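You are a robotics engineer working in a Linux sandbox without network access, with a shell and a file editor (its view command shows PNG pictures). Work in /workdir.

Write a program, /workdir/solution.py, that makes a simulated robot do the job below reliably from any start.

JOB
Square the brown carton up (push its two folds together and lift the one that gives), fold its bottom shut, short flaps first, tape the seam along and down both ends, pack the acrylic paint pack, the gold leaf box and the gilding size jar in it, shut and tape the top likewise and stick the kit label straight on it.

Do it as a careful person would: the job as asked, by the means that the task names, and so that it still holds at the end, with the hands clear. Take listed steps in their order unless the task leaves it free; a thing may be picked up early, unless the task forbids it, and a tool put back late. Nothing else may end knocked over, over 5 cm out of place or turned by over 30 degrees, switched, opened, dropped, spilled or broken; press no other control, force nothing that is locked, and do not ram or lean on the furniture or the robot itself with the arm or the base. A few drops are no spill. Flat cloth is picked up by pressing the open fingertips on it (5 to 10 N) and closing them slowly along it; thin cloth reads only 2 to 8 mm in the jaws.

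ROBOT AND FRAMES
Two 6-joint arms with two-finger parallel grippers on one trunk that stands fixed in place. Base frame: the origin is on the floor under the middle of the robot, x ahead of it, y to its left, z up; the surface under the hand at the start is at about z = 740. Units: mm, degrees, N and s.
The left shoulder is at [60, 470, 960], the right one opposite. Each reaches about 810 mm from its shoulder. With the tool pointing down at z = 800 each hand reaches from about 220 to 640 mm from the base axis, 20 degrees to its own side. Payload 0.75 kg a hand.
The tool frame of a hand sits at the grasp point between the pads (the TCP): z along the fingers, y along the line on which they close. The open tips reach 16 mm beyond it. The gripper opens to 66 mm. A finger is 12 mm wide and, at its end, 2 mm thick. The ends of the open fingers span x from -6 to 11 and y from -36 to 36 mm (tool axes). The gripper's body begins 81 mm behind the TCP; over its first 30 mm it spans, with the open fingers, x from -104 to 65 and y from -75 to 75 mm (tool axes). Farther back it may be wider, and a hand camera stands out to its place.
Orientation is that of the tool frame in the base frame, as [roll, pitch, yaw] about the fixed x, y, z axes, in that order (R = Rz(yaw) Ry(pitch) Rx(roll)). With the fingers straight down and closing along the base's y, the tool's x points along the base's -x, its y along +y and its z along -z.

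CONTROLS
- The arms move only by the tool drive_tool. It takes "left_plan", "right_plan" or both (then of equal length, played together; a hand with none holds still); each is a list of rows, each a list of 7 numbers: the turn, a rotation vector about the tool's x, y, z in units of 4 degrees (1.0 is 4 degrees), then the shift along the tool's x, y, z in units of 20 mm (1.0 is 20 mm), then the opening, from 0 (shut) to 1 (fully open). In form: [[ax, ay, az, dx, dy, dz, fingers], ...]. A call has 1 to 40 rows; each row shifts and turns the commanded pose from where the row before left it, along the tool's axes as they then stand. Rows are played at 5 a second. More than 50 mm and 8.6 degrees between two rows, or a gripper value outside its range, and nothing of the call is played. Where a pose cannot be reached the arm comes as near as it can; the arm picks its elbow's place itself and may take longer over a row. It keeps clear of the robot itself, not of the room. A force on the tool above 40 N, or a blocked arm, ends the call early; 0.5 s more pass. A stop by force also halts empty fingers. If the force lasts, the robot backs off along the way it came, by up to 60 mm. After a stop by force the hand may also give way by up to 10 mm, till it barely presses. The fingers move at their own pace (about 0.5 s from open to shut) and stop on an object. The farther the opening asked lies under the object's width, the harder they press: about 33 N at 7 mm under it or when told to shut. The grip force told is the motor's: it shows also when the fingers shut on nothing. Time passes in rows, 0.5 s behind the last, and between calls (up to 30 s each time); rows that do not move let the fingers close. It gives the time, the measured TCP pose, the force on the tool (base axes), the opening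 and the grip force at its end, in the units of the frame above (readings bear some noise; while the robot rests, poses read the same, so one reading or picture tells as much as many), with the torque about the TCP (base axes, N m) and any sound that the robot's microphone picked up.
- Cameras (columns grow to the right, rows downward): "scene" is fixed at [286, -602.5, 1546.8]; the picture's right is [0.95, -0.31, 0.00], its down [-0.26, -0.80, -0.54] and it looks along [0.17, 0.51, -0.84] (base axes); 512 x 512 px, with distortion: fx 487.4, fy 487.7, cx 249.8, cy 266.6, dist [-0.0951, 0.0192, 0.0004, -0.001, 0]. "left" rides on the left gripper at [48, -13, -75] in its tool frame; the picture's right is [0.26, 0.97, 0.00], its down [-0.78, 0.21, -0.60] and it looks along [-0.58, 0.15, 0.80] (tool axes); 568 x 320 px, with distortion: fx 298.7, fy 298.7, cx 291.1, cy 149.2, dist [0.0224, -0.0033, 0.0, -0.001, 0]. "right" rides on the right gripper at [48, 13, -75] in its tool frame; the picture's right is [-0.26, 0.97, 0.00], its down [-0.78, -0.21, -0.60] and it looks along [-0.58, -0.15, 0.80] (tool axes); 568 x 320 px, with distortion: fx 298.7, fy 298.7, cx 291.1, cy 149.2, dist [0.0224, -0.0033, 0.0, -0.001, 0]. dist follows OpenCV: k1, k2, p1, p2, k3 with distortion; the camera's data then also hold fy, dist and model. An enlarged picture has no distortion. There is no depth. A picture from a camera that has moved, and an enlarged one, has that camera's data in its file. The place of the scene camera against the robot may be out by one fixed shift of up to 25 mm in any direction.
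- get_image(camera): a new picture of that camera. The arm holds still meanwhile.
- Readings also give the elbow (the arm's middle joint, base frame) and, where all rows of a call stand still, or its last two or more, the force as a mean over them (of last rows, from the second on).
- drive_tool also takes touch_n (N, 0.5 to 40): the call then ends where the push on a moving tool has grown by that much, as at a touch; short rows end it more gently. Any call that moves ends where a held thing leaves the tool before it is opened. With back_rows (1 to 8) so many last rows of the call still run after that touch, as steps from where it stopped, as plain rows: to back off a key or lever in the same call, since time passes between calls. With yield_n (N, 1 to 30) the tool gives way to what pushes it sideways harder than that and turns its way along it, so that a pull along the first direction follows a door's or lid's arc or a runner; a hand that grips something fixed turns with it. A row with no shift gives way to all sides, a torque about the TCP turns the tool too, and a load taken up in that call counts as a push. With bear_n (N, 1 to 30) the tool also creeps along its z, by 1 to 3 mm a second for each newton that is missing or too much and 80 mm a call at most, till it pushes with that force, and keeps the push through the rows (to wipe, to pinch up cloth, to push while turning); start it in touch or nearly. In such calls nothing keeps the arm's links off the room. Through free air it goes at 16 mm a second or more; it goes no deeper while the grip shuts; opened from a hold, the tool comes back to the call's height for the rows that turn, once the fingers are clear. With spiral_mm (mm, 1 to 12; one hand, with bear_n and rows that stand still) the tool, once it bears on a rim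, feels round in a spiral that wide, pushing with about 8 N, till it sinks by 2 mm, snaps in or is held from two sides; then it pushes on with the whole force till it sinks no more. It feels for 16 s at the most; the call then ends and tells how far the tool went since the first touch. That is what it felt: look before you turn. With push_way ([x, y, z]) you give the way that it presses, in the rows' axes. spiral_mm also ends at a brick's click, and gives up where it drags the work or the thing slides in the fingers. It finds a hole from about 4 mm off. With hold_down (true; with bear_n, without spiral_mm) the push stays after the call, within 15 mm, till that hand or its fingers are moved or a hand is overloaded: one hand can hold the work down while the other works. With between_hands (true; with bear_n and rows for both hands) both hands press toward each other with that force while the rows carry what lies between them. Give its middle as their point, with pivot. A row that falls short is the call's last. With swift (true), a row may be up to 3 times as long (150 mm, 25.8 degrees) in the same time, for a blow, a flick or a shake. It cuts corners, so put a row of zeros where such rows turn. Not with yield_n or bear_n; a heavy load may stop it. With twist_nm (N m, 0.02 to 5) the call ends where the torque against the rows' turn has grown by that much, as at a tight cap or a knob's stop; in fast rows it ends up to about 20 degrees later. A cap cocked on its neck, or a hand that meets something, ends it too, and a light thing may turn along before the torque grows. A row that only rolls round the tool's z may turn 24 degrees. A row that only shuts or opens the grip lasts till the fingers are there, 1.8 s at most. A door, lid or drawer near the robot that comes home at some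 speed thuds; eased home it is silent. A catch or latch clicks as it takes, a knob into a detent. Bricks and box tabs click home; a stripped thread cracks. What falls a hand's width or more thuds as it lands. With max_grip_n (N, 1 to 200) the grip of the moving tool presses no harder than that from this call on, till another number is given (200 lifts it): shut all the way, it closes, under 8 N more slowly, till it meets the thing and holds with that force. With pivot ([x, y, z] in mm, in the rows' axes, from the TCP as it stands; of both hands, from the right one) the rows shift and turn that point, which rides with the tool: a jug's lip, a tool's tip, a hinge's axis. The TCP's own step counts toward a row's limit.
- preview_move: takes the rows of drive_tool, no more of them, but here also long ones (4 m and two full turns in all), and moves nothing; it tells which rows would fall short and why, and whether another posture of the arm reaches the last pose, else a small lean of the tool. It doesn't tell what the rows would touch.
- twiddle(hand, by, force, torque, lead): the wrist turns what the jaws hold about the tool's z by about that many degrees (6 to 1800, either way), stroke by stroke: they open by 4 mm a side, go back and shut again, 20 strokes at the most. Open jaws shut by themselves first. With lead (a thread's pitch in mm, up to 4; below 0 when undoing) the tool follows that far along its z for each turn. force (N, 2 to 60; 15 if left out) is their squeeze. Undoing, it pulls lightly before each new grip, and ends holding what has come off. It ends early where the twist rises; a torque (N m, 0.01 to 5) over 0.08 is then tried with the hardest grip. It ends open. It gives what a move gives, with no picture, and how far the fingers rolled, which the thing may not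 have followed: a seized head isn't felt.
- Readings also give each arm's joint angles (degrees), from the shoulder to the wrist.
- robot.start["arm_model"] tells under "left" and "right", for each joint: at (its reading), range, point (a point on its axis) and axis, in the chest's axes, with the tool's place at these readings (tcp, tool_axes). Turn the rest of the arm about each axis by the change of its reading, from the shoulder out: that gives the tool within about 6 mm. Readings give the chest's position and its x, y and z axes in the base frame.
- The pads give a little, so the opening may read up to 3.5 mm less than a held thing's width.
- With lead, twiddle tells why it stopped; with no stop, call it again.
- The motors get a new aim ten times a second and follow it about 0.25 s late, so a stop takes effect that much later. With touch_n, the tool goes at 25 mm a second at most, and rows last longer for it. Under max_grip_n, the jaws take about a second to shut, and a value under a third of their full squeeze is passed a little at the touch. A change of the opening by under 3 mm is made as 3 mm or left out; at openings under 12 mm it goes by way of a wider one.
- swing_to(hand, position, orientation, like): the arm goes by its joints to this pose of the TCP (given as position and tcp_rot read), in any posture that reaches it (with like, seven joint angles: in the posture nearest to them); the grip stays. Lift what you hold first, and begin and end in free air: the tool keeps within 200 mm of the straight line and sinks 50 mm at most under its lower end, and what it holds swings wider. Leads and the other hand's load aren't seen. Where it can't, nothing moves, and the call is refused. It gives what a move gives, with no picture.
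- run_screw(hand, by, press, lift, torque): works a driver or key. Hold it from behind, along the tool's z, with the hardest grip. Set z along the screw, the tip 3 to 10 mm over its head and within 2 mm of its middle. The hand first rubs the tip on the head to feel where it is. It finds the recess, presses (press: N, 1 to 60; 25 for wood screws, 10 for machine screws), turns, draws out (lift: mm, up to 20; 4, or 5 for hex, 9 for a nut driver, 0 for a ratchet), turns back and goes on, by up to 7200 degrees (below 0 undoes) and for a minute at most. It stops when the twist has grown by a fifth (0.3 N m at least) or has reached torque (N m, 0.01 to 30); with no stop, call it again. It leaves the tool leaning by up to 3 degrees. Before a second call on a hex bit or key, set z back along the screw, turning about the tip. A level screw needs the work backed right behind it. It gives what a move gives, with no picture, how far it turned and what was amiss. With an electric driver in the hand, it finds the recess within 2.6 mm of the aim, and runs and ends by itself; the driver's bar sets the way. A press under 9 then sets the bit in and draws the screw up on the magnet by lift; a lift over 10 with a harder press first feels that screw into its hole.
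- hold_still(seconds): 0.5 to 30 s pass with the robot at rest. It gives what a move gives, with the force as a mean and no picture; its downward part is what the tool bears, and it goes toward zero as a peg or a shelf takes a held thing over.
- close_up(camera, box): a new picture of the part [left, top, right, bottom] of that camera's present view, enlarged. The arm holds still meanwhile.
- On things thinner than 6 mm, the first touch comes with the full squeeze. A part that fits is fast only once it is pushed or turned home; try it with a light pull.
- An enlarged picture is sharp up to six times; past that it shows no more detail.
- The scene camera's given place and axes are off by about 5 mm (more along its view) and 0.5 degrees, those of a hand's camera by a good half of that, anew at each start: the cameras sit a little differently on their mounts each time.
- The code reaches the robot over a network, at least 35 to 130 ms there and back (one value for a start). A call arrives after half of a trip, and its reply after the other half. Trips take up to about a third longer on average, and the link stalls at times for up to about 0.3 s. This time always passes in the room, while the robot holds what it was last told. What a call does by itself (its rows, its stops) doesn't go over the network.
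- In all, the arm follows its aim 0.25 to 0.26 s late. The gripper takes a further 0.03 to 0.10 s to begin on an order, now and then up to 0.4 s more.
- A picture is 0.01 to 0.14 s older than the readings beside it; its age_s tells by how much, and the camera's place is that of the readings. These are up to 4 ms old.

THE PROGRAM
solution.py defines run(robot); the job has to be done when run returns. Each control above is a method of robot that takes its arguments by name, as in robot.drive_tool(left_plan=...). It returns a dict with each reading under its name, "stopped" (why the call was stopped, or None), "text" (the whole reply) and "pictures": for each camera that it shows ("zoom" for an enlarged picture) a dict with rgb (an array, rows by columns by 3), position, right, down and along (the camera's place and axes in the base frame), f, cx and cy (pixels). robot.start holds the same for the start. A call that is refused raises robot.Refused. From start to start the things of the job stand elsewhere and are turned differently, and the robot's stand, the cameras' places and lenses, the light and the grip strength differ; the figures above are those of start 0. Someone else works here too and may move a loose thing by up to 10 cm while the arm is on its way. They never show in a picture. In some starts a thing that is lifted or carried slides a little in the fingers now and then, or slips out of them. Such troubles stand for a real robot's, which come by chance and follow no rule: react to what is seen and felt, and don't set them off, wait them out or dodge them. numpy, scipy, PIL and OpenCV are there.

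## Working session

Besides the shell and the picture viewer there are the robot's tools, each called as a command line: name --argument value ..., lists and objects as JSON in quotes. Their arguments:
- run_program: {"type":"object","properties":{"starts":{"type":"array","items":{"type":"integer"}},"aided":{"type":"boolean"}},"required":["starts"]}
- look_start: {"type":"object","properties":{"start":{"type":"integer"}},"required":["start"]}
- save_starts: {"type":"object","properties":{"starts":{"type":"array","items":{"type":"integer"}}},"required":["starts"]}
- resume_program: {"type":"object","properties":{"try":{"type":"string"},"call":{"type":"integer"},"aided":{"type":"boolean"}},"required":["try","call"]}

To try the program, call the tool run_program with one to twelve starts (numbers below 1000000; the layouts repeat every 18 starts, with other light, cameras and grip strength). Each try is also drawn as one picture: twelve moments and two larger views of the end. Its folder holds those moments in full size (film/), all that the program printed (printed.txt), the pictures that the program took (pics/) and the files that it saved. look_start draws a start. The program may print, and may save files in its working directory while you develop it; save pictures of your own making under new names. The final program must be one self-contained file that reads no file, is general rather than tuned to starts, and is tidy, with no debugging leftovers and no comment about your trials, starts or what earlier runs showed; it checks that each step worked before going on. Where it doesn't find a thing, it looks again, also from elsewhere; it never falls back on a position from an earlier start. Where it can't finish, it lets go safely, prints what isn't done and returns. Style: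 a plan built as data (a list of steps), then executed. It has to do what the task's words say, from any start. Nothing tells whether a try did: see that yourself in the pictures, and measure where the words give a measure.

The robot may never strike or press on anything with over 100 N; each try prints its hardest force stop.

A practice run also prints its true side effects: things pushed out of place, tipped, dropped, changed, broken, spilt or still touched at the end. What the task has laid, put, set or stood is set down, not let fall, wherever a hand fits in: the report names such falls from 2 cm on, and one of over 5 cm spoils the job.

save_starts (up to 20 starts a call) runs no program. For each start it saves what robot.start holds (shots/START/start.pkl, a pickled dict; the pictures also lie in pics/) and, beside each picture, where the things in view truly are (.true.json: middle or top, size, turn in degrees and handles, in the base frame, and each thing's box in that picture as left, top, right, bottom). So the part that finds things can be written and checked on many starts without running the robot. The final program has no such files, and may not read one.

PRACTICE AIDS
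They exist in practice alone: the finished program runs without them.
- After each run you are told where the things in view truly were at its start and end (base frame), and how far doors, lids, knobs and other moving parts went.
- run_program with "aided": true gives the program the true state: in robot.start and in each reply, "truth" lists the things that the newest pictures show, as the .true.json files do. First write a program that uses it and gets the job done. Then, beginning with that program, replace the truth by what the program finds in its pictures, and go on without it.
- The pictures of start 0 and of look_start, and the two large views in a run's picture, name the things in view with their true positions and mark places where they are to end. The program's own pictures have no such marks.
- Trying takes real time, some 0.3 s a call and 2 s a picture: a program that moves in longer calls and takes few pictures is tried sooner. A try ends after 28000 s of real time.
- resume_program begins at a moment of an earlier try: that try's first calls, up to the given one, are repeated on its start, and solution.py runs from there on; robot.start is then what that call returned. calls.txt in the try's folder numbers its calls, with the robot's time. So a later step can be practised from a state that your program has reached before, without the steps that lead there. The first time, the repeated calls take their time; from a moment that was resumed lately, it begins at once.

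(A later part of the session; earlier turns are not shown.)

```bash
cd /workdir; ls; wc -l src/s*.py; cat src/build.sh; cat src/final.sh
```

```text
__pycache__
dev
pics
runs
shots
solution.py
src
start0
v
   196 src/s1_geom.py
   507 src/s2_arm.py
   270 src/s3_world.py
   329 src/s4_1pic.py
   313 src/s4_2eyes.py
  1187 src/s5_steps.py
   154 src/s6_main.py
  2956 total
#!/bin/bash
# build.sh 'json cfg' extra files...
cd /workdir/src; echo "$1" > cfg.json; shift
cat s1_geom.py s2_arm.py s3_world.py s4_*.py s5_*.py s6_main.py dev_common.py dev_log.py "$@" > ../solution.py
python -m py_compile ../solution.py
python - <<'P'
import json,pickle
c=json.load(open('cfg.json'))
if c.get('from'): print('resume',c['from'],pickle.load(open(f"/workdir/runs/{c['from']}/ck{c['first']:02d}.pkl",'rb'))['n'])
P
#!/bin/bash
cd /workdir/src; cat s1_geom.py s2_arm.py s3_world.py s4_1pic.py s4_2eyes.py s5_steps.py s6_main.py > ../solution.py
python - <<'P'
import ast,re,collections
src=open('/workdir/solution.py').read(); t=ast.parse(src)
words=collections.Counter(re.findall(r'[A-Za-z_]\w*',src))
names=set()
for n in ast.walk(t):
    if isinstance(n,(ast.FunctionDef,ast.ClassDef)): names.add(n.name)
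    elif isinstance(n,ast.Name) and isinstance(n.ctx,ast.Store): names.add(n.id)
    elif isinstance(n,ast.alias): names.add(n.asname or n.name)
    elif isinstance(n,ast.arg): names.add(n.arg)
    elif isinstance(n,ast.Attribute) and isinstance(n.ctx,ast.Store): names.add(n.attr)
print('lines',src.count('\n'),'longest',max(map(len,src.splitlines())),'once:',sorted(n for n in names if words[n]==1))
P
```

```bash
cd /workdir; cat src/s4_2eyes.py
```

```text
# ---------------------------------------------------------------------------- looking

TABLE_LOW, TABLE_HIGH = vec(220, -720), vec(900, 480)       # where things may lie
LOOKOUTS = (((400, 80), (420, 280), (460, -470), (600, -200)),
            ((540, 180), (320, 200), (350, -600), (400, -250)),
            ((420, -60), (540, 380), (560, -580), (620, -20)))
LOOKS = np.array([aim(toward, dip, roll) for toward in range(0, 360, 30)
                  for dip in (42, 56, 70, 84) for roll in range(0, 360, 45)])
RESTS = [vec(inward, lean, elbow, 0, 75, 0) for inward in (10, -25, -60, -85)
         for lean, elbow in ((-35, 125), (-15, 95), (-50, 150))]
JOINT_ERROR, HAND_CAMERA_ERROR, SCENE_CAMERA_ERROR = (
    vec(1, 1, 1, 2.5, 2.5, 2.5), vec(2, 2, 3, .3, .3, .3), vec(14, 14, 14, .5, .5, .5))
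SLIGHT = 400.0      # area by which a shape may disagree with the pictures
SLIPPAGE = vec(8, 2, 8, 4, 10, 4)       # how far a thing may shift and turn about the pads' middle


def extent(thing):
    """The middle of the thing, and how far it reaches from there."""
    corners = np.vstack([box.dots(1e3) for box in thing.boxes()])
    middle = (corners.min(0) + corners.max(0)) / 2
    return middle, np.linalg.norm(corners - middle, axis=1).max()


def offset_between(first, second):
    """How far apart two estimates of a thing are, at the most."""
    corners = np.vstack([box.dots(1e3) for box in first.boxes()])
    return np.linalg.norm(place(second.pose @ invert(first.pose), corners) - corners, axis=1).max()


class Sighting(NamedTuple):
    thing: object
    fit: Fit

    def tell(self, thing):
        """If the sighting is sure, let the thing be as it was seen."""
        if self.fit.sure:
            vars(thing).update(vars(self.thing))
        return self.fit.sure


def best_sighting(sightings):
    return max(sightings, key=lambda sighting: sighting.fit.score, default=None)


class Eyes:
    """Finds the things with the cameras, moving the arms to see or to let see."""

    def __init__(self, rig, scene):
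        self.rig, self.scene = rig, scene
        shots = rig.robot.start["pictures"]
        self.fixed = Camera("scene", None, shots["scene"])
        self.hands = {arm: Camera(arm.name, arm, shots[arm.name]) for arm in rig.arms}
        self.wide = Picture(self.fixed, shots["scene"], self.body())

    def body(self):
        return np.vstack([arm.body(Load()) for arm in self.rig.arms])

    def snap(self, camera):
        shot = self.rig.call("get_image", camera=camera.name)["pictures"][camera.name]
        return Picture(camera, shot, self.body())

    def zoom(self, point, radius):
        """The fixed camera's picture of what lies round the point."""
        local = place(invert(self.wide.pose), point)
        limit = len(self.wide.shown)
        half = np.clip(self.wide.lens[0, 0] * radius / local[2], limit / 10, limit / 2)
        spot = self.wide.pixels(local).clip(half, limit - half)
        reply = self.rig.call("close_up", camera="scene", box=np.r_[spot - half, spot + half].round().tolist())
        return Picture(self.fixed, reply["pictures"]["zoom"], self.body())

    def glance(self, point, radius):
        """Pictures from those cameras that see the point as the arms stand."""
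        def sees(arm):
            local = place(invert(arm.pose @ self.hands[arm].mount), point)
            return local[2] < 550 and np.hypot(*local[:2]) < .7 * local[2] + radius

        return [self.zoom(point, radius + 100)] + [
            self.snap(camera) for arm, camera in self.hands.items() if sees(arm)]

    def viewpoints(self, arm, point, distances):
        """Joint angles, clear of everything, with which the hand's camera looks at the point."""
        poses = np.vstack([shift(*point) @ LOOKS @ back(distance) for distance in distances])
        joints = arm.solve(poses @ invert(self.hands[arm].mount))[0]
        joints = joints[((joints > JOINT_LOW + 10) & (joints < JOINT_HIGH - 10)).all(1)
                        & (joints[:, 2] > 30) & (np.abs(joints[:, 3]) < 100) & (joints[:, 4] > 20)]
        return self.clear(arm, joints)

    def clear(self, arm, joints):
        balls = arm.balls(joints, 1.0)
        return joints[(self.scene.room().gaps(balls, strict=True) > 35)
                      & (ball_gaps(balls, self.rig.other(arm).body()) > 50)]

    def take_place(self, arm, choices, point, radius):
        """Go to the nearest of the joint angles that leave the fixed camera its view."""
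        eye = origin(self.wide.pose)
        rays = point + radius * np.vstack([NOWHERE, np.eye(3), -np.eye(3)[:2]]) - eye
        balls = arm.balls(choices, 1.0)
        aside = np.linalg.norm(np.cross(balls[..., None, :3] - eye, unit(rays)), axis=-1)
        blocked = (aside < balls[..., 3:] + 10).any(1).mean(1)
        costs = sweep(choices - arm.joints) + 1200 * blocked
        for joints in choices[np.argsort(costs)[:4]]:
            with suppress(NoWay):
                return self.rig.travel(arm, joints, self.scene.room(), 1.0)
        raise NoWay(f"the {arm.name} arm cannot get to a place to look from")

    def rest(self, arm, point, radius=150):
        self.take_place(arm, self.clear(arm, np.array(RESTS)), point, radius)

    def face(self, arm, point, radius):
        """A picture of what lies round the point from that hand; none if it cannot get there."""
        choices = self.viewpoints(arm, point, np.maximum(vec(1.7, 2.2, 2.7) * radius, 250))
        if not len(choices):
            self.rest(arm, point, radius)
            return []
        self.take_place(arm, choices, point, radius)
        return [self.snap(self.hands[arm])]

    def inspect(self, arm, point, outward):
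        """Close pictures of the point from several places, all as nearly `outward` of it as can be."""
        choices = self.viewpoints(arm, point, (220, 270, 330))
        eyes = origin(arm.hand(choices) @ self.hands[arm].mount)
        ranked = choices[np.argsort(-unit(eyes - point) @ outward)]
        for group in np.array_split(ranked[:30], 3):
            with suppress(NoWay):
                self.take_place(arm, group, point, 0)
                yield self.snap(self.hands[arm])

    def watchers(self, y):
        """The free arms that can look at that part of the table."""
        return [arm for arm in self.rig.arms if arm.is_free and arm.side * y > -300]

    def views(self, point, radius):
        pictures = [picture for arm in self.watchers(point[1]) for picture in self.face(arm, point, radius)]
        return pictures + [self.zoom(point, radius + 100)]

    def surroundings(self, thing):
        return [self.scene.table] + ROBOT_BOXES + self.scene.boxes(thing)

    def match(self, thing, pictures):
        result = fit(pictures, lambda values: thing.varied(values).boxes(), thing.spread,
                     (16, 9, 5, 3), self.surroundings(thing))
        return Sighting(thing.varied(result.values), result)

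    def refine(self, thing, pictures):
        """The nearest match; where the cameras disagree about an item, the hands' decide."""
        best, close = self.match(thing, pictures), [picture for picture in pictures if picture.camera.arm]
        if isinstance(thing, Item) and not best.fit.plain and 0 < len(close) < len(pictures):
            rival = self.match(thing, close)
            if rival.fit.sure:
                return best_sighting([best, rival])
        return best

    def locate(self, thing, pictures, low=TABLE_LOW, high=TABLE_HIGH):
        """Matches for the thing between two corners on the table."""
        others = self.scene.boxes(thing)
        motions = search(pictures, thing.boxes(), self.surroundings(thing), low, high,
                         thing.turns, thing.grain)
        sightings = [self.refine(thing.at(motion @ thing.pose), pictures) for motion in motions]
        return [sighting for sighting in sightings
                if gaps(as_balls(origin(sighting.thing.boxes()[0].pose)[None]), others) > 14]

    def near_by(self, thing, pictures):
        """The best match for the thing in the shape it is believed to have."""
        spot, best = origin(thing.boxes()[0].pose)[:2], self.refine(thing, pictures)
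        if best.fit.share < .8:
            best = best_sighting([best] + self.locate(thing, pictures, spot - 150, spot + 150))
        return best if best.fit.share > .88 else self.refine(best.thing, pictures)

    def reshape(self, best, pictures):
        """Try other shapes for as long as they account for more of what the pictures show."""
        middle, radius = extent(best.thing)
        seen = Silhouette(pictures, middle, radius + 90, *self.surroundings(best.thing))

        def misfit(thing):
            return seen.misfit(thing.boxes())

        while best.thing.rivals() and misfit(best.thing) > SLIGHT:
            rival = max((self.refine(shape, pictures) for shape in sorted(best.thing.rivals(), key=misfit)[:10]),
                        key=lambda sighting: sighting.fit.share - misfit(sighting.thing) / 5e3)
            if misfit(rival.thing) > .8 * misfit(best.thing) - SLIGHT / 2:
                break
            best = rival
        return best

    def sight(self, postures, pictures):
        """The best match for a thing in the first of the postures or, while that is poor, in the others."""
        sightings = []
        for guess in postures:
            sighting = self.near_by(guess, pictures)
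            if not sightings or sighting.fit.share > SURE:
                sightings.append(self.reshape(sighting, pictures))
            if best_sighting(sightings).fit.share > PLAIN:
                break
        return best_sighting(sightings)

    def find(self, thing):
        """Bring what is believed about the thing up to date."""
        middle, radius = extent(thing)
        pictures = self.glance(middle, radius)
        sighting = self.sight([thing], pictures)
        if not sighting.fit.plain:
            guess = sighting.thing if sighting.fit.sure else thing
            sighting = self.sight(guess.postures(), self.views(*extent(guess)))
        if not sighting.tell(thing):
            self.discover([thing])

    def update(self, thing):
        """Correct what is believed about the thing by what shows as the arms stand."""
        self.near_by(thing, self.glance(*extent(thing))).tell(thing)

    def in_hand(self, thing, arm, grip):
        """The thing's pose as the cameras show it in the hand, which took it with the pose `grip`."""
        def held(values):
            return thing.at(arm.pose @ back(PADS) @ nudge(values) @ invert(grip @ back(PADS)))

        result = fit(self.glance(*extent(held(np.zeros(6)))), lambda values: held(values).boxes(),
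                     SLIPPAGE, (25, 16, 9, 5, 3, 3), BACKDROP)
        return Sighting(held(result.values), result)

    def confirm(self, thing, tolerance, leniency):
        """Whether the thing is where it is believed to be, by what shows as the arms stand."""
        sighting = self.refine(thing, self.glance(*extent(thing)))
        near = offset_between(thing, sighting.thing) < tolerance + leniency + sighting.fit.doubt
        sighting.tell(thing)
        hidden = sighting.fit.shown < min(12, 4 + 3 * sighting.fit.matched + leniency)
        return hidden or (near and sighting.fit.share > SURE - .09 * leniency)

    def discover(self, things, pictures=()):
        """Search the whole table for the things, from ever more places."""
        missing, pictures = list(things), list(pictures)
        for spots in LOOKOUTS:
            for x, y in spots:
                arm = self.rig.left if y > -100 else self.rig.right
                if arm.is_free:
                    pictures += self.face(arm, vec(x, y, TABLE), 160)
            pictures.append(self.snap(self.fixed))
            for thing in list(missing):
                best = best_sighting(sighting for posture in thing.postures()
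                                     for sighting in self.locate(posture, pictures))
                if best and (self.sight([best.thing], pictures).tell(thing)
                             or self.sight([best.thing], self.views(*extent(best.thing))).tell(thing)):
                    missing = [other for other in missing if other is not thing]
            if not missing:
                return pictures
        raise Trouble("cannot find the " + " and the ".join(thing.name for thing in missing))

    def table_edges(self, pictures):
        """How near and how far to the left the table shows."""
        xs, ys = np.arange(150, 900, 5.0), np.arange(-900, 650, 5.0)
        grid = np.stack(np.meshgrid(xs, ys, [TABLE], indexing="ij"), -1)[:, :, 0]
        shows = np.any([picture.shares("table", grid) > .6 for picture in pictures], 0)
        return xs[shows.sum(1) > 40].min(), ys[shows.sum(0) > 20].max()

    def calibration_views(self, arm, point, count=10):
        """Pictures of what lies at the point from postures that differ much."""
        self.rest(self.rig.other(arm), point)
        choices, chosen = self.viewpoints(arm, point, (300, 350, 400, 470)), [arm.joints]
        for _ in range(min(count, len(choices))):
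            apart = np.linalg.norm((choices[:, None] - chosen) * vec(2, 2, 1.5, 1, 1, .6), axis=-1)
            chosen.append(choices[apart.min(1).argmax()])
        chosen, pictures = chosen[1:], []
        while chosen:
            joints = chosen.pop(np.argmin(sweep(np.array(chosen) - arm.joints)))
            with suppress(NoWay):
                self.rig.travel(arm, joints, self.scene.room(), 1.0)
                pictures.append(self.snap(self.hands[arm]))
        return pictures

    def calibrate(self, carton, pictures):
        """Find the errors of joints and cameras with which all pictures show one flat carton."""
        def sketch(values):
            rows = values[12:].reshape(5, 6).copy()
            self.fixed.error = rows[0]
            for i, (arm, camera) in enumerate(self.hands.items()):
                arm.offsets, camera.error = rows[1 + i], rows[3 + i]
            return carton.varied(values[:12]).boxes()

        spread = np.r_[2 * carton.spread, SCENE_CAMERA_ERROR, JOINT_ERROR, JOINT_ERROR,
                       HAND_CAMERA_ERROR, HAND_CAMERA_ERROR]
        result = fit(pictures, sketch, spread, (55, 40, 25, 14, 8, 5, 3, 3), self.surroundings(carton))
        sketch(result.values)
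        for arm in self.rig.arms:
            arm.start_afresh()
        return carton.varied(result.values[:12])

    def spot_flat_carton(self):
        """Roughly where the flat carton lies; the cameras need not agree yet."""
        guess = Carton.lying(shift(z=TABLE), FLAT)
        for x, y in ((430, -130), (450, -280), (450, 20)):
            pictures = self.views(vec(x, y, TABLE), 190)
            best = best_sighting(s for picture in pictures for s in self.locate(guess, [picture]))
            if best and best.fit.sure:
                return best.thing
        raise Trouble("cannot find the flat carton")

    def survey(self):
        """Calibrate arms and cameras on the flat carton, then find everything else."""
        scene, arms = self.scene, self.rig.arms
        for arm in arms:
            self.rig.swing(arm, arm.joints)
        carton = self.spot_flat_carton()
        middle = origin(carton.pose)
        pictures = [picture for arm in arms for picture in self.calibration_views(arm, middle)]
        self.rest(self.rig.right, middle)
        pictures.append(self.zoom(middle, 230))
        carton = self.calibrate(carton, pictures)
        scene.near_edge, _ = self.table_edges(pictures)
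        scene.carton = self.calibrate(carton, pictures)
        require(self.refine(scene.carton, pictures).fit.share > .8, "the pictures of the flat carton do not agree")
        paint, box, jar = scene.items
        things = [scene.feeder, scene.gun, scene.leaflet, paint, jar, box]
        scene.near_edge, scene.left_edge = self.table_edges(pictures + self.discover(things, pictures[::3]))
        scene.unseen = []
```

```bash
cd /workdir; cat src/s6_main.py
```

```text
# ---------------------------------------------------------------------------- checks

def seen_carton(job):
    job.eyes.find(job.scene.carton)
    return job.scene.carton


def is_squared(carton):
    return abs(carton.shear - 90) < 13


def lies_ready(job):
    carton = seen_carton(job)
    return is_squared(carton) or erecting_move(job, carton).spare > 0


def is_open(job):
    return seen_carton(job).shear >= GAPING


def is_square(job):
    return is_squared(seen_carton(job))


def is_set(job, standing, work):
    carton = seen_carton(job)
    return carton.stands == standing and work(job, carton).spare > 0


def stands_for_sealing(job):
    return is_set(job, True, sealing_move)


def is_turned(job):
    return is_set(job, False, standing_move) or job.scene.carton.stands_on_bottom


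def is_top_up(job):
    return is_set(job, True, packing_move) and job.scene.carton.stands_on_bottom


def flaps_within(job, walls, least, most):
    angles = seen_carton(job).flaps[0, list(walls)]
    return least < angles.min() and angles.max() < most


def is_shut(job):
    """Whether all flaps are down; a hand that holds them has to bear on both sides of the seam."""
    if not flaps_within(job, range(4), 70, 100):
        return False
    _, across, up = place(invert(top_of(job.scene.carton)), origin(job.left.pose))
    return job.left.is_free or (abs(across) < 19 and 0 < up < 20)


def is_taped(job):
    seen_carton(job)
    return not job.holds_flaps and all(tape_shows(job, arm) for arm in job.rig.arms) and is_shut(job)


def gun_is_back(job):
    return job.held is None and job.scene.gun.name not in job.homes


def is_packed(job, index):
    seen_carton(job)
    item = job.scene.items[index]
    return item.slot is not None and item_shows(job, item)


def is_labelled(job):
    seen_carton(job)
    skew = label_skew(job)
    return skew is not None and abs(skew) < 10


def hands_are_clear(job):
    return all(gaps(arm.body(), job.scene.boxes()) > 20 for arm in job.rig.arms)


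# ---------------------------------------------------------------------------- the plan

class Step(NamedTuple):
    name: str
    do: Callable
    check: Callable
    anchor: bool = False    # after a setback, the work goes on from the last anchor


def sealing(end):
    return [Step(f"fold the short {end} flaps", fold_short_flaps,
                 partial(flaps_within, walls=(LEFT, RIGHT), least=55, most=100)),
            Step(f"fold the long {end} flaps", fold_long_flaps, is_shut),
            Step(f"tape the {end}", tape_seam, is_taped),
            Step("have the tape gun back in its place", return_gun, gun_is_back, anchor=True)]


def spreading(kind, walls):
    return Step(f"spread the {kind} flaps", partial(spread_flaps, walls=walls),
                partial(flaps_within, walls=walls, least=-90, most=-12))


PLAN = [
    Step("find the things", lambda job: job.eyes.survey(), lambda job: not job.scene.unseen, anchor=True),
    Step("lay the flat carton ready", lay_carton_ready, lies_ready, anchor=True),
    Step("push its folds together and lift the one that gives", open_carton, is_open),
    Step("square the carton up", square_carton, is_square),
    Step("stand it bottom up", partial(set_carton, standing=True, places=sealing_places, work=sealing_move),
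         stands_for_sealing, anchor=True),
    *sealing("bottom"),
    Step("lay it on its side", partial(set_carton, standing=False, places=turning_places, work=standing_move),
         is_turned, anchor=True),
    Step("stand it top up", partial(set_carton, standing=True, places=packing_places, work=packing_move),
         is_top_up),
    spreading("long", (NEAR, FAR)),
    spreading("short", (LEFT, RIGHT)),
    *(Step(f"pack the {item.name}", partial(pack_item, index=index), partial(is_packed, index=index))
      for index, item in enumerate(Scene().items)),
    Step("draw it over for taping", tow_to_sealing, stands_for_sealing, anchor=True),
    *sealing("top"),
    Step("make room for the label", make_room_for_label, partial(is_set, standing=True, work=label_move),
         anchor=True),
    Step("stick the label on", stick_label, is_labelled),
    Step("take the hands clear", clear_hands, hands_are_clear, anchor=True),
]
MOST_RETRIES = 5


def work_through(job, plan):
    """Carry out the steps, going back after setbacks; returns those that are not done."""
    index, begun, retries = 0, 0, [0] * len(plan)
    while index < len(plan):
        step, job.retries = plan[index], retries[index]
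        try:
            if index >= begun or not step.check(job):
                begun = max(begun, index + 1)
                step.do(job)
                require(step.check(job), "it has not worked")
            index += 1
        except (Trouble, ValueError) as trouble:
            print(f"Setback at '{step.name}': {trouble}")
            with suppress(Trouble, ValueError):
                job.let_go()
            retries[index] += 1
            if retries[index] > MOST_RETRIES or job.held:
                break
            while index and not plan[index].anchor:
                index -= 1
    return plan[index:]


def run(robot):
    job = Job(robot)
    for step in work_through(job, PLAN):
        print("Not done:", step.name)
```

```bash
cd /workdir; sed -n 1,620p src/s5_steps.py
```

```text
# ---------------------------------------------------------------------------- shared moves

class Grasp(NamedTuple):
    """How a hand holds a thing."""
    arm: Arm
    pose: np.ndarray    # of the hand, in the thing's frame
    width: float
    opening: float      # with which the hand comes to the thing
    squeeze: float
    load: Load

    @property
    def holds(self):
        return self.arm.width > self.width - 4


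class Job:
    """The robot at work, with what it knows and what it holds."""

    def __init__(self, robot):
        self.rig = Rig(robot)
        self.scene = Scene()
        self.eyes = Eyes(self.rig, self.scene)
        self.left, self.right = self.rig.arms
        self.held = None        # a thing in hand, the grasp, and the pose it was taken from
        self.homes = {}         # where things that have slipped were taken from
        self.holds_flaps = False    # which spring open when they are let go
        self.retries = 0        # of the present step

    def begin(self, *tracks):
        """Bring the arms to the starts of their tracks."""
        for track in tracks:
            self.rig.travel(track.arm, track.rows[0, :6], self.scene.room(), track.rows[0, 6])

    def play(self, name, *tracks, **options):
        self.rig.play(*(track[name] for track in tracks), **options)

    def close_in(self, *tracks):
        self.play("near", *tracks)
        self.rig.settle(*(track.arm for track in tracks))

    def approach(self, *tracks):
        self.begin(*tracks)
        self.close_in(*tracks)

    def reach(self, thing, plan, what, hands=2):
        """Plan a move, clear its way and bring the hands of its first tracks close to the thing;
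        all over again if the thing then turns out to be elsewhere."""
        if self.retries:
            self.eyes.find(thing)
        for attempt in range(6):
            move = feasible(plan(), what)
            if move.cartons and make_way(self, move):
                continue
            tracks = move.tracks[:hands]
            idle = self.rig.other(tracks[0].arm)
            if idle.is_free and ball_gaps(tracks[0].balls(), idle.body()).min() < (40 if hands == 2 else 150):
                self.eyes.rest(idle, origin(thing.pose))
            self.begin(*tracks)
            if self.eyes.confirm(thing, 2, attempt):
                self.close_in(*tracks)
                if self.eyes.confirm(thing, 5, attempt):
                    return move
                self.rig.play(*(track["near"].reversed() for track in tracks))
            self.eyes.find(thing)
        raise Trouble(f"the {thing.name} does not stay in one place")

    def pick_up(self, thing, grasp, track):
        arm = grasp.arm
        self.play("in", track)
        require(np.linalg.norm(arm.miss) < 8, f"the hand does not get round the {thing.name}")
        self.play("shut", track, max_grip_n=grasp.squeeze)
        require(abs(arm.width - grasp.width) < 4, f"the jaws have missed the {thing.name}")
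        self.held = thing, grasp, self.homes.pop(thing.name, arm.target @ invert(grasp.pose))
        arm.load, thing.pose = grasp.load, None
        self.play("lift", track)
        self.check_hold()

    def check_hold(self):
        thing, grasp, _ = self.held
        require(grasp.holds, f"the {thing.name} has slipped")

    def set_down(self, track):
        """Set down the thing in hand; returns its pose."""
        _, grasp, _ = self.held
        self.approach(track)
        self.check_hold()
        self.play("down", track)
        pose = grasp.arm.target @ invert(grasp.pose)
        self.held, grasp.arm.load = None, Load()
        self.play("open", track)
        self.play("leave", track)
        return pose

    def put_back(self):
        thing, grasp, home = self.held
        tracks = (put_track(grasp, shift(*aside) @ home, self.scene.room())
                  for aside in itertools.product((0, -20, 20), repeat=2))
        pose = self.set_down(feasible(first_possible(tracks), f"put the {thing.name} back", AT_A_PINCH))
        thing.pose = shift(*(origin(pose) - origin(home))[:2]) @ home

    def draw_back(self, arm):
        """Ease the hand's push, open it a little if it is empty, and take it up and back."""
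        grip = arm.row[6] if arm.load.weight else min(1, (arm.width + 12) / JAWS)
        ways = ((50, 0), (40, 40), (0, 50), (0, 0))
        if not arm.load.weight and arm.row[6] == 0:
            ways = ((10, 60), (0, 40)) + ways
        legs = ({"away": [Key(arm.target, grip, rows=4), Key(shift(z=up) @ arm.target @ back(out), grip)]}
                for up, out in ways)
        tracks = (Track(arm, way, Room([]), start=arm.row) for way in legs)
        self.play("away", feasible(first_possible(tracks), "draw back", -math.inf))

    def notice_loss(self):
        """If the thing in hand is gone, expect it under the hand; returns it if that is on the table."""
        if not self.held or self.held[1].holds:
            return None
        (thing, grasp, home), carton = self.held, self.scene.carton
        thing.pose = shift(*(origin(grasp.arm.pose) - origin(home @ grasp.pose))[:2]) @ home
        self.held, self.homes[thing.name], grasp.arm.load = None, home, Load()
        if isinstance(thing, Item) and carton.stands_on_bottom and carton.is_under(origin(thing.pose)):
            return thing.settle_in(carton, thing.pose)
        return thing

    def let_go(self):
        """Put back what is in hand, free both hands, and look for what has slipped."""
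        lost = None
        for arm in (self.right, self.left):
            for _ in range(3):
                lost = self.notice_loss() or lost
                with suppress(Trouble):
                    self.draw_back(arm)
                    if self.held and self.held[1].arm is arm:
                        self.put_back()
                    break
        if self.holds_flaps:
            self.scene.carton, self.holds_flaps = self.scene.carton.sprung(), False
        if lost:
            self.eyes.find(lost)


class Move(NamedTuple):
    """Tracks for the hands, and the shapes that the carton goes through meanwhile."""
    tracks: tuple
    cartons: tuple = ()
    limit: float = AMPLE
    grasp: Grasp = None
    cramps: Callable = None     # tells of an item whether it would be hard to get at afterwards

    @property
    def spare(self):
        return min([self.limit] + [track.spare for track in self.tracks])

    def carton_balls(self):
        return np.array([as_balls(np.vstack([panel.dots(25) for panel in carton.boxes()]))
                         for carton in self.cartons])

    def heeding(self, room):
        """The move, rated also by how near the carton comes to the things in the room."""
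        if self.spare <= 0:
            return self
        balls = self.carton_balls()
        gap = gaps(balls, room.boxes)
        return self._replace(limit=min(self.limit, leeway(gap.min() + max(0, AMPLE - gap[0]) + 2),
                                       room.loose_gaps(balls[1:] if len(balls) > 1 else balls).min() - 3))

    def touches(self, item):
        balls = [track.balls() for track in self.tracks] + [self.carton_balls()] * bool(self.cartons)
        return (min(gaps(each, [item.box()]).min() for each in balls) < IN_THE_WAY
                or bool(self.cramps and self.cramps(item)))


def best_track(arm, variants, room, **how):
    return best_of(Track(arm, legs, room, **how) for legs in variants)


def feasible(option, what, least=0.0):
    require(option is not None and option.spare > least, f"no room or reach to {what}")
    return option


def pick_track(grasp, poses, room, lift=80):
    """The best way to take a thing from above, as if it had one of these poses."""
    def legs(pose):
        def key(opening, up=0, **how):
            return Key(shift(z=up) @ pose @ grasp.pose, opening, **how)

        return {"near": [key(grasp.opening, 90), key(grasp.opening, 40)], "in": [key(grasp.opening, pace=10)],
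                "shut": [key(0), key(0, rows=7)], "lift": [key(0, lift, pace=15)]}

    return best_track(grasp.arm, map(legs, poses), room, may_flip=False)


def put_track(grasp, pose, room, clear=80):
    def key(opening, up=0, **how):
        return Key(shift(z=up) @ pose @ grasp.pose, opening, **how)

    held, loose = grasp.width / JAWS, min(1, (grasp.width + 10) / JAWS)
    legs = {"near": [key(held, clear), key(held, 14)], "down": [key(held, 1, pace=4)],
            "open": [key(loose, rows=3)], "leave": [key(loose, clear + 10, pace=15)]}
    track = Track(grasp.arm, legs, room, load=grasp.load, may_flip=False)
    if track.rows is not None:
        track.rows[:track.spans["down"][-1].stop, 6] = 0
    return track


def work_room(scene):
    """The obstacles for work on the carton."""
    return Room(scene.boxes(scene.carton, *scene.items), [item.box() for item in scene.loose_items()])


def make_way(job, *moves):
    """Set aside the loose items that lie in the way of these moves; tells if there were any."""
    for count in range(2 * len(job.scene.items)):
        blocking = [item for item in job.scene.loose_items() if any(m.touches(item) for m in moves)]
        if not blocking:
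            return count > 0
        set_aside(job, blocking, moves)
    raise Trouble("things remain in the way")


# ---------------------------------------------------------------------------- moving the carton

class Hold(NamedTuple):
    """A hand on the carton: its pose (or one for each stage), opening and push in the carton's frame."""
    pose: np.ndarray
    grip: float
    push: np.ndarray
    friction: float = 0.0       # that the hand has to overcome on the way
    give: float = 0.0           # how far the carton yields before the hand holds it


def carrying(hold, way):
    """A hand that takes the carton along by pressing on it."""
    hands, pushes = way @ hold.pose, way[:, :3, :3] @ hold.push

    def key(stage, gap=0, lift=0, pressed=0, pull=NOWHERE, **how):
        return Key(shift(*(lift * Z - gap * unit(pushes[stage]))) @ hands[stage], hold.grip,
                   pressed * pushes[stage] + pull, **how)

    steps = np.diff(origin(hands), axis=0)
    pulls = hold.friction * steps / (np.linalg.norm(steps, axis=1, keepdims=True) + .1)
    return {"near": [key(0, hold.give + 30, 40), key(0, hold.give + 15)],
            "take": [key(0, pace=6), key(0, pressed=1, rows=3)],
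            "move": [key(stage, pressed=1, pull=pull, pace=12) for stage, pull in enumerate(pulls, 1)]
            + [key(-1, pressed=1)],
            "leave": [key(-1, rows=3), key(-1, hold.give + 15, pace=15), key(-1, hold.give + 30, 40)]}


def carry_move(job, carton, way, left_ways, right_ways):
    """The best of each hand's ways, if it has any, to take the carton through the poses of `way`."""
    room = work_room(job.scene)
    move = Move((), tuple(replace(carton, pose=pose) for pose in way)).heeding(room)
    for arm, variants in ((job.left, left_ways), (job.right, right_ways)):
        if variants and move.spare > 0:
            move = move._replace(tracks=move.tracks + (best_track(arm, variants, room),))
    return move


def carry(job, move, pinched=False):
    arms = [track.arm for track in move.tracks]
    job.play("take", *move.tracks, max_grip_n=HARDEST)
    if pinched:
        check_pinch(*arms)
    job.play("move", *move.tracks)
    job.rig.settle(*arms, within=2.5)
    job.scene.carton = move.cartons[-1].upright()
    job.play("leave", *move.tracks)


def level_ways(first, last):
    """Ways along the table from one pose to the other; the turn and the sideways shift each come
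    all along, late or early."""
    shares = np.linspace(0, 1, 9)
    timings = [timing.clip(0, 1) for timing in (shares, (shares - .4) / .6, shares / .6)]
    for sideways, turned in itertools.product(timings, timings):
        way = blend(first, last, turned)
        way[:, :3, 3] = origin(first) + np.c_[shares, sideways, shares] * (origin(last) - origin(first))
        yield way


DRAG_PRESS = 14.0
GYRATION = 105.0    # radius at which the table's friction acts on the flat carton


def pressed_flat(carton):
    """The lying carton as it is under a finger, and by how much it yields till then."""
    return Carton.lying(carton.base, FLAT), WIDTH * sin(carton.shear - FLAT)


def drag_move(job, carton, goal):
    """Both hands press the lying carton flat and take it along."""
    flat, give = pressed_flat(carton)

    def ways(side, pull, spots, way):
        for (dip, toward), (x, y) in itertools.product(((58, 70), (50, 50), (50, 90), (38, 65)), spots):
            hand = invert(flat.pose) @ flat.base @ shift(x, y, 14) @ aim(-side * toward, dip)
            yield carrying(Hold(hand, 0, -DRAG_PRESS * Y, pull, give), way)

    return best_of(carry_move(job, flat, way, ways(1, 3.5, ((-20, 50), (-90, 50), (-90, -30), (-100, 80)), way),
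                              ways(-1, 6, ((-20, -190), (-90, -190)), way))
                   for way in level_ways(flat.pose, goal.pose))


def trailing(pose, spots):
    """The poses of a flat carton that swings behind a finger which goes through the spots."""
    way = [pose]
    for here, there in zip(spots, spots[1:]):
        lever = here - origin(way[-1])
        turn = np.cross(lever, there - here)[2] / (GYRATION ** 2 + lever @ lever)
        way.append(shift(*there) @ rot_z(np.degrees(turn)) @ shift(*-here) @ way[-1])
    return way


def fetch_move(job, carton, misplacement):
    """The right hand alone presses the lying carton flat and takes it as near to its place as it can."""
    flat, give = pressed_flat(carton)
    middle = flat.base @ shift(0, -WIDTH / 2, 14)

    def option(spots):
        holds = (Hold(aim(toward, 58), 0, -DRAG_PRESS * Z, 6, give) for toward in (70, 40, 100, 10))
        way = np.array([shift(*spot) for spot in spots])
        return carry_move(job, flat, trailing(flat.pose, spots), None, (carrying(hold, way) for hold in holds))

    paths = [place(middle, (x, y, 0)) + np.linspace(NOWHERE, (ahead, aside, 0), 7)
             for x, y, ahead, aside in itertools.product((-70, 0, 70), range(-120, 121, 30),
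                                                         range(-160, 81, 30), range(-60, 181, 30))]
    paths.sort(key=lambda spots: misplacement(flat.at(trailing(flat.pose, spots)[-1]).base))
    return best_of(map(option, paths))


def tow_move(job, carton, goal):
    """Each hand sets a long flap of the open carton upright and draws it along the table; the left one
    as steeply as it can, to pass over the short flap."""
    def legs(side, style, way):
        wall = NEAR if side > 0 else FAR
        first, last = carton.flaps[0, wall], goal.flaps[0, wall]

        def key(pose, angle, grip=0, out=0, **how):
            return Key(flap_grip(pose, side, angle, *style) @ back(out), grip, **how)

        start, end = way[0], way[-1]
        bends = np.r_[np.linspace(first, last + (last - first) * .8, 8), last]
        return {"near": [key(start, first, .6, 55), key(start, first, .6, 35)],
                "take": [key(start, first, .6, pace=10), key(start, first), key(start, first, rows=5)],
                "move": [key(start, angle, rows=3) for angle in bends]
                + [key(pose, last, pace=12) for pose in way[1:]],
                "leave": [key(end, last, .5, rows=3), key(end, last, .5, 55)]}

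    return best_of(carry_move(job, goal, way, *([legs(side, style, way) for style in FLAP_STYLES[::-side]]
                                                for side in (1, -1)))
                   for way in level_ways(carton.pose, goal.pose))


def lift_move(job, carton, goal):
    """Both hands squeeze the short walls, lift the carton and set it down as the goal has it."""
    start, end = carton.pose, goal.pose
    swivel = wrap(heading(end) - heading(start))
    tip = turn_of(invert(rot_z(swivel) @ start) @ end)[0]
    shares = np.linspace(0, 1, 9)
    poses = rot_z(shares * swivel) @ start @ rot_x(shares * tip)
    poses[:, :3, 3] = origin(blend(start, end, np.minimum(2 * shares, 1)))
    poses[:, 2, 3] = TABLE + 180 if abs(tip) > 45 else start[2, 3] + 20
    ups = [pose[2, :3].round() for pose in (start, end)]
    spot = np.clip(ups[0] + ups[1], -1, 1) * (0, 24, 28)
    left = math.copysign(1, start[1, 0])
    way = np.array([start, *poses, end])
    slants = [*itertools.product((0, 16, -16), repeat=2), *[(35, 35), (-35, -35)] * int(abs(tip) < 45)]

    def ways(side):
        level = shift(*(spot + side * (LENGTH / 2 + 6) * X)) @ aim(90 + 90 * side, 0)
        for leans, roll in itertools.product(slants, (0, 180)):
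            hands = level @ rot_y(np.interp(np.r_[0, shares, 1], (0, 1), leans)) @ rot_z(roll)
            yield carrying(Hold(hands, .72, -side * 14 * X), way)

    return carry_move(job, carton, way, ways(left), ways(-left))


def relocate(job, mover, goals, work, what):
    """Bring the carton to the first of the goals that leaves room for `work`."""
    def option(goal):
        planned = work(job, goal.upright())
        if planned.spare <= 0:
            return planned, planned
        move = mover(job, job.scene.carton, goal)
        return move._replace(limit=min(move.limit, planned.spare)), planned

    move, planned = best_of(map(option, goals), lambda pair: pair[0].spare)
    make_way(job, feasible(move, what), planned)
    goal = move.cartons[-1]
    move = job.reach(job.scene.carton, lambda: mover(job, job.scene.carton, goal), what)
    carry(job, move, pinched=mover is tow_move)


def turning_places(scene):
    nearest = max(355, scene.near_edge + 55)
    return [(x, y, toward) for toward in (90, 102) for x in (nearest, nearest + 25)
            for y in (-100, -60, -140, -20, -180)]


def sealing_places(scene):
    nearest = max(370, scene.near_edge + 62)
    return [(x, y, toward) for toward in (124, 122, 126, 120, 128) for x in (nearest, nearest + 15)
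            for y in (-145, -130, -160)]


def packing_places(scene):
    nearest = max(335, scene.near_edge + 55)
    return [(x, y, toward) for x in (nearest, nearest + 20) for y in (-20, 10, -50, 40) for toward in (90, 102)]


def tip_move(job, carton, places):
    return best_of(lift_move(job, carton, carton.tipped().moved_to(*p)) for p in places)


def set_carton(job, standing, places, work):
    """Set the carton down at one of the places, standing or lying as asked. If that takes a quarter
    turn, its top goes away from the robot."""
    carton = job.scene.carton
    turned = carton if carton.stands == standing else carton.tipped()
    relocate(job, lift_move, [turned.moved_to(*p) for p in places(job.scene)], work, "turn the carton")


def standing_move(job, carton):
    return tip_move(job, carton, packing_places(job.scene)[:6])


# ---------------------------------------------------------------------------- squaring up

OVERBEND = 132.0
PRISING = ((82, 29), (88, 34), (76, 39))    # the finger's slope and its squeeze, try by try
GAPING = 15.0       # angle between the walls from which the jaws fit round the raised fold
# Angles between the walls as the carton is opened, each with its share of the squeeze.
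OPENING = {"squeeze": ((FLAT, .15), (FLAT, .5), (FLAT, 1)),
           "lift": ((5, 1), (10, 1), (18, .75), (30, .48)),
           "open": ((42, .27), (54, .15), (66, .11), (66, .11)),
           "ease": ((54, .08), (42, .04), (30, 0), (22, 0))}
STRADDLE = 30.0     # how far from the fold a fingertip presses on the top wall


def backing_legs(carton, stages, roll):
    """A fingertip on the table backs the left fold, with a push for each angle between the walls."""
    base = carton.base

    def key(angle=carton.shear, push=0, press=5, off=0, up=0, **how):
        dip = 54 - max(0, angle - 40) * .17
        return Key(base @ shift(0, LENGTH / 2 + 1 + off, 1.5 + up) @ aim(-80, dip, roll), 0,
                   -push * base[:3, 1] - press * Z, **how)

    last = list(stages.values())[-1][-1][0]
    return {"near": [key(press=0, off=20, up=60), key(press=0, off=16, up=13)],
            "down": [key(press=0, off=6, rows=4), key(off=6, rows=2)],
            "touch": [key(rows=4)],
            **{name: [key(*stage, rows=2) for stage in own] for name, own in stages.items()},
            "leave": [key(last, press=0, off=off, up=up, rows=2) for off, up in ((8, 0), (20, 40), (20, 90))]
            if last < 45 else
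            [key(last, press=0), key(last, press=0, off=60, up=60), key(40, press=0, off=130, up=170)]}


def prising_legs(carton, stages, dip, roll):
    """A fingertip feels for the table and lifts the right fold. The finger stands so steeply that its
    back meets the upper layer of card and cannot ride over it."""
    base = carton.base

    def key(angle=carton.shear, push=0, press=0, off=0, up=0, **how):
        low = np.interp(angle, (11, 30), (-2.2, 2))
        spot = shift(0, -LENGTH / 2 - 2 - off - WIDTH * cos(angle), low + WIDTH * sin(angle) + up)
        return Key(base @ spot @ aim(80, np.interp(angle, (11, 45), (dip, 54)), roll), 0,
                   push * base[:3, 1] - press * Z, **how)

    last = stages["ease"][-1][0]
    return {"near": [key(FLAT, off=20, up=60), key(FLAT, off=20, up=12)],
            "down": [key(FLAT, off=18, up=-3, rows=4), key(FLAT, press=3, off=18, up=-3, rows=2)],
            "touch": [key(off=-1, rows=8)],
            **{name: [key(*stage, rows=3) for stage in own] for name, own in stages.items()},
            "leave": [key(last, off=16, rows=3), key(last, off=30, up=40), key(last, off=30, up=90)]}


def straddling_legs(carton, rise, dip, roll):
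    """The open jaws straddle the raised fold, push it upright and press it over."""
    base = carton.base

    def key(angle, push=0, press=0, wider=0, out=0, rows=3):
        slope = np.interp(angle, (70, OVERBEND), (dip, max(dip, 64)))
        wedge = max(angle, slope)
        width = min(JAWS, (STRADDLE * sin(wedge) + CARD * (1 + cos(wedge))) / cos(wedge - slope))
        spot = shift(0, STRADDLE - LENGTH / 2 - WIDTH * cos(angle) - width / 2 * sin(slope),
                     2 * CARD + WIDTH * sin(angle) - width / 2 * cos(slope))
        return Key(base @ spot @ aim(82, slope, roll) @ back(out), min(1, (width + wider) / JAWS),
                   push * base[:3, 1] - press * Z, rows=rows)

    first = carton.shear
    return {"near": [key(first, wider=20, out=out, rows=1) for out in (70, 40)],
            "down": [key(first, wider=20), key(first, wider=20, rows=1)],
            "touch": [key(first)],
            "lift": [key(angle, push, 2) for angle, push in rise],
            "hold": [key(88, 3, 22)],
            "bend": [key(angle, 0, press) for angle, press in ((100, 20), (110, 15), (120, 9), (OVERBEND, 4))],
            "leave": [key(angle, rows=2) for angle in range(124, 85, -9)]
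            + [key(88, wider=12, out=15), key(88, wider=12, out=70)]}


def shearing_move(job, carton, widest, stages, ways):
    """The left hand backs the carton while the right one shears it in the best of the ways."""
    room = work_room(job.scene)
    cartons = tuple(Carton.lying(carton.base, angle) for angle in np.linspace(carton.shear, widest, 6))
    move = Move((), cartons).heeding(room)
    if move.spare <= 0:
        return move
    backs = (backing_legs(carton, stages, roll) for roll in (80, -100))
    return move._replace(tracks=(best_track(job.left, backs, room), best_track(job.right, ways, room)))


def opening_move(job, carton):
    dip, squeeze = PRISING[job.retries % len(PRISING)]
    stages = {name: [(max(angle, carton.shear), share * squeeze) for angle, share in own]
              for name, own in OPENING.items()}
    return shearing_move(job, carton, 66, stages, (prising_legs(carton, stages, dip, roll) for roll in (-80, 100)))


def square_move(job, carton):
    rise = [(angle, 3) for angle in np.linspace(carton.shear, 88, 7)[1:]]
    return shearing_move(job, carton, OVERBEND, {"lift": rise},
                         (straddling_legs(carton, rise, dip, roll) for dip in (54, 64) for roll in (-90, 90)))


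def erecting_move(job, carton):
    """All that it still takes to open the carton, square it and stand it up, to rate the place."""
    move = opening_move(job, carton) if carton.shear < GAPING else Move(())
    if move.spare > 0:
        squaring = square_move(job, Carton.lying(carton.base, max(carton.shear, 22)))
        move = Move(move.tracks + squaring.tracks, squaring.cartons, squaring.limit)
    if move.spare > 0:
        stood = tip_move(job, Carton.lying(carton.base, 90), sealing_places(job.scene)[:2])
        move = move._replace(limit=min(move.limit, stood.spare))
    return move


def lay_carton_ready(job):
    """Both hands slide the flat carton into place. Till both can get at it, one of them fetches it."""
    scene, nearest = job.scene, max(335, job.scene.near_edge + 75)

    def misplacement(base):
        x, y, _ = origin(base)
        return math.hypot(x - 385, y + 125, 4 * heading(base)) + 5 * max(0, nearest - x)

    for count in range(3):
        if count >= job.retries - 1 and drag_move(job, scene.carton, scene.carton).spare > FAIR:
            break
        carry(job, job.reach(scene.carton, lambda: fetch_move(job, scene.carton, misplacement), "fetch the carton"))
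        job.eyes.find(scene.carton)
    bases = [shift(nearest + x, y, TABLE) @ rot_z(turn) for x, y, turn in
             itertools.product((0, 20, 40, 60), range(-260, -19, 10), range(-24, 25, 12))]
    relocate(job, drag_move, [Carton.lying(base, FLAT) for base in sorted(bases, key=misplacement)],
             erecting_move, "square the carton")


def open_carton(job):
    """Push the two folds together and lift the right one, which gives."""
    carton, rig = job.scene.carton, job.rig

    def span():
        return np.linalg.norm(origin(job.left.pose) - origin(job.right.pose))

    if carton.shear >= GAPING:
        return
    left, right = job.reach(carton, lambda: opening_move(job, carton), "open the carton").tracks
    job.play("down", left, right)
    right = right.shifted(-job.right.miss * Z)
    job.play("touch", left, right)
    across = carton.base[:3, 1]
    left, right = (track.shifted(-(track.arm.miss @ across) * across) for track in (left, right))
    job.play("squeeze", left, right)
    require(all(arm.miss @ unit(arm.push) > -10 for arm in rig.arms), "a finger has slipped off its fold")
    flat = span()
    job.play("lift", left, right)
    if span() > flat - 6:
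        for name in ("lift", "squeeze"):
            rig.play(left[name].reversed(), right[name].reversed())
        raise Trouble("the fold does not give")
    job.play("open", left, right)
    job.scene.carton = Carton.lying(carton.base, 25)
    rig.wait(2)
    job.play("ease", left, right)
    job.play("leave", left, right)


def square_carton(job):
    """The walls spring back, so they are bent well past square."""
    carton = job.scene.carton
    left, right = job.reach(carton, lambda: square_move(job, carton), "square the carton").tracks
    for name in ("down", "touch", "lift"):
        job.play(name, left, right)
    job.scene.carton = Carton.lying(carton.base, 90)
    job.play("hold", right)
    job.play("leave", left)
    job.play("bend", right)
    job.rig.wait(8)
    job.play("leave", right)


# ---------------------------------------------------------------------------- flaps

SHORT_REST = 76.0
HARDEST = 200       # squeeze


def short_flap_move(job, carton):
    """Each hand pushes its short flap in and well past flat, so that it stays nearly flat."""
    way = ((15, 60, 0), (30, 60, 1), (45, 60, 2), (60, 58, 2), (75, 55, 3),
           (90, 52, 3), (105, 48, 4), (120, 44, 4), (130, 42, 5))

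    def legs(end, dip):
        first = min(carton.flaps[0, LEFT if end > 0 else RIGHT], 0)

        def key(angle, radius, force=0, out=0, up=0, rows=1):
            flap = carton.pose @ shift(end * LENGTH / 2, 15, SHORT_HINGE) @ rot_y(-end * angle)
            done = np.clip((angle - 30) / 80, 0, 1)
            pose = carton.pose @ rot_x(-5 * done) @ aim(90 + 90 * end, dip + (64 - dip) * done, 90 * end)
            pose[:3, 3] = place(flap, (end * (5.5 + out), 0, radius)) + up * Z
            return Key(pose, 0, -end * force * flap[:3, 0], rows=rows)
```

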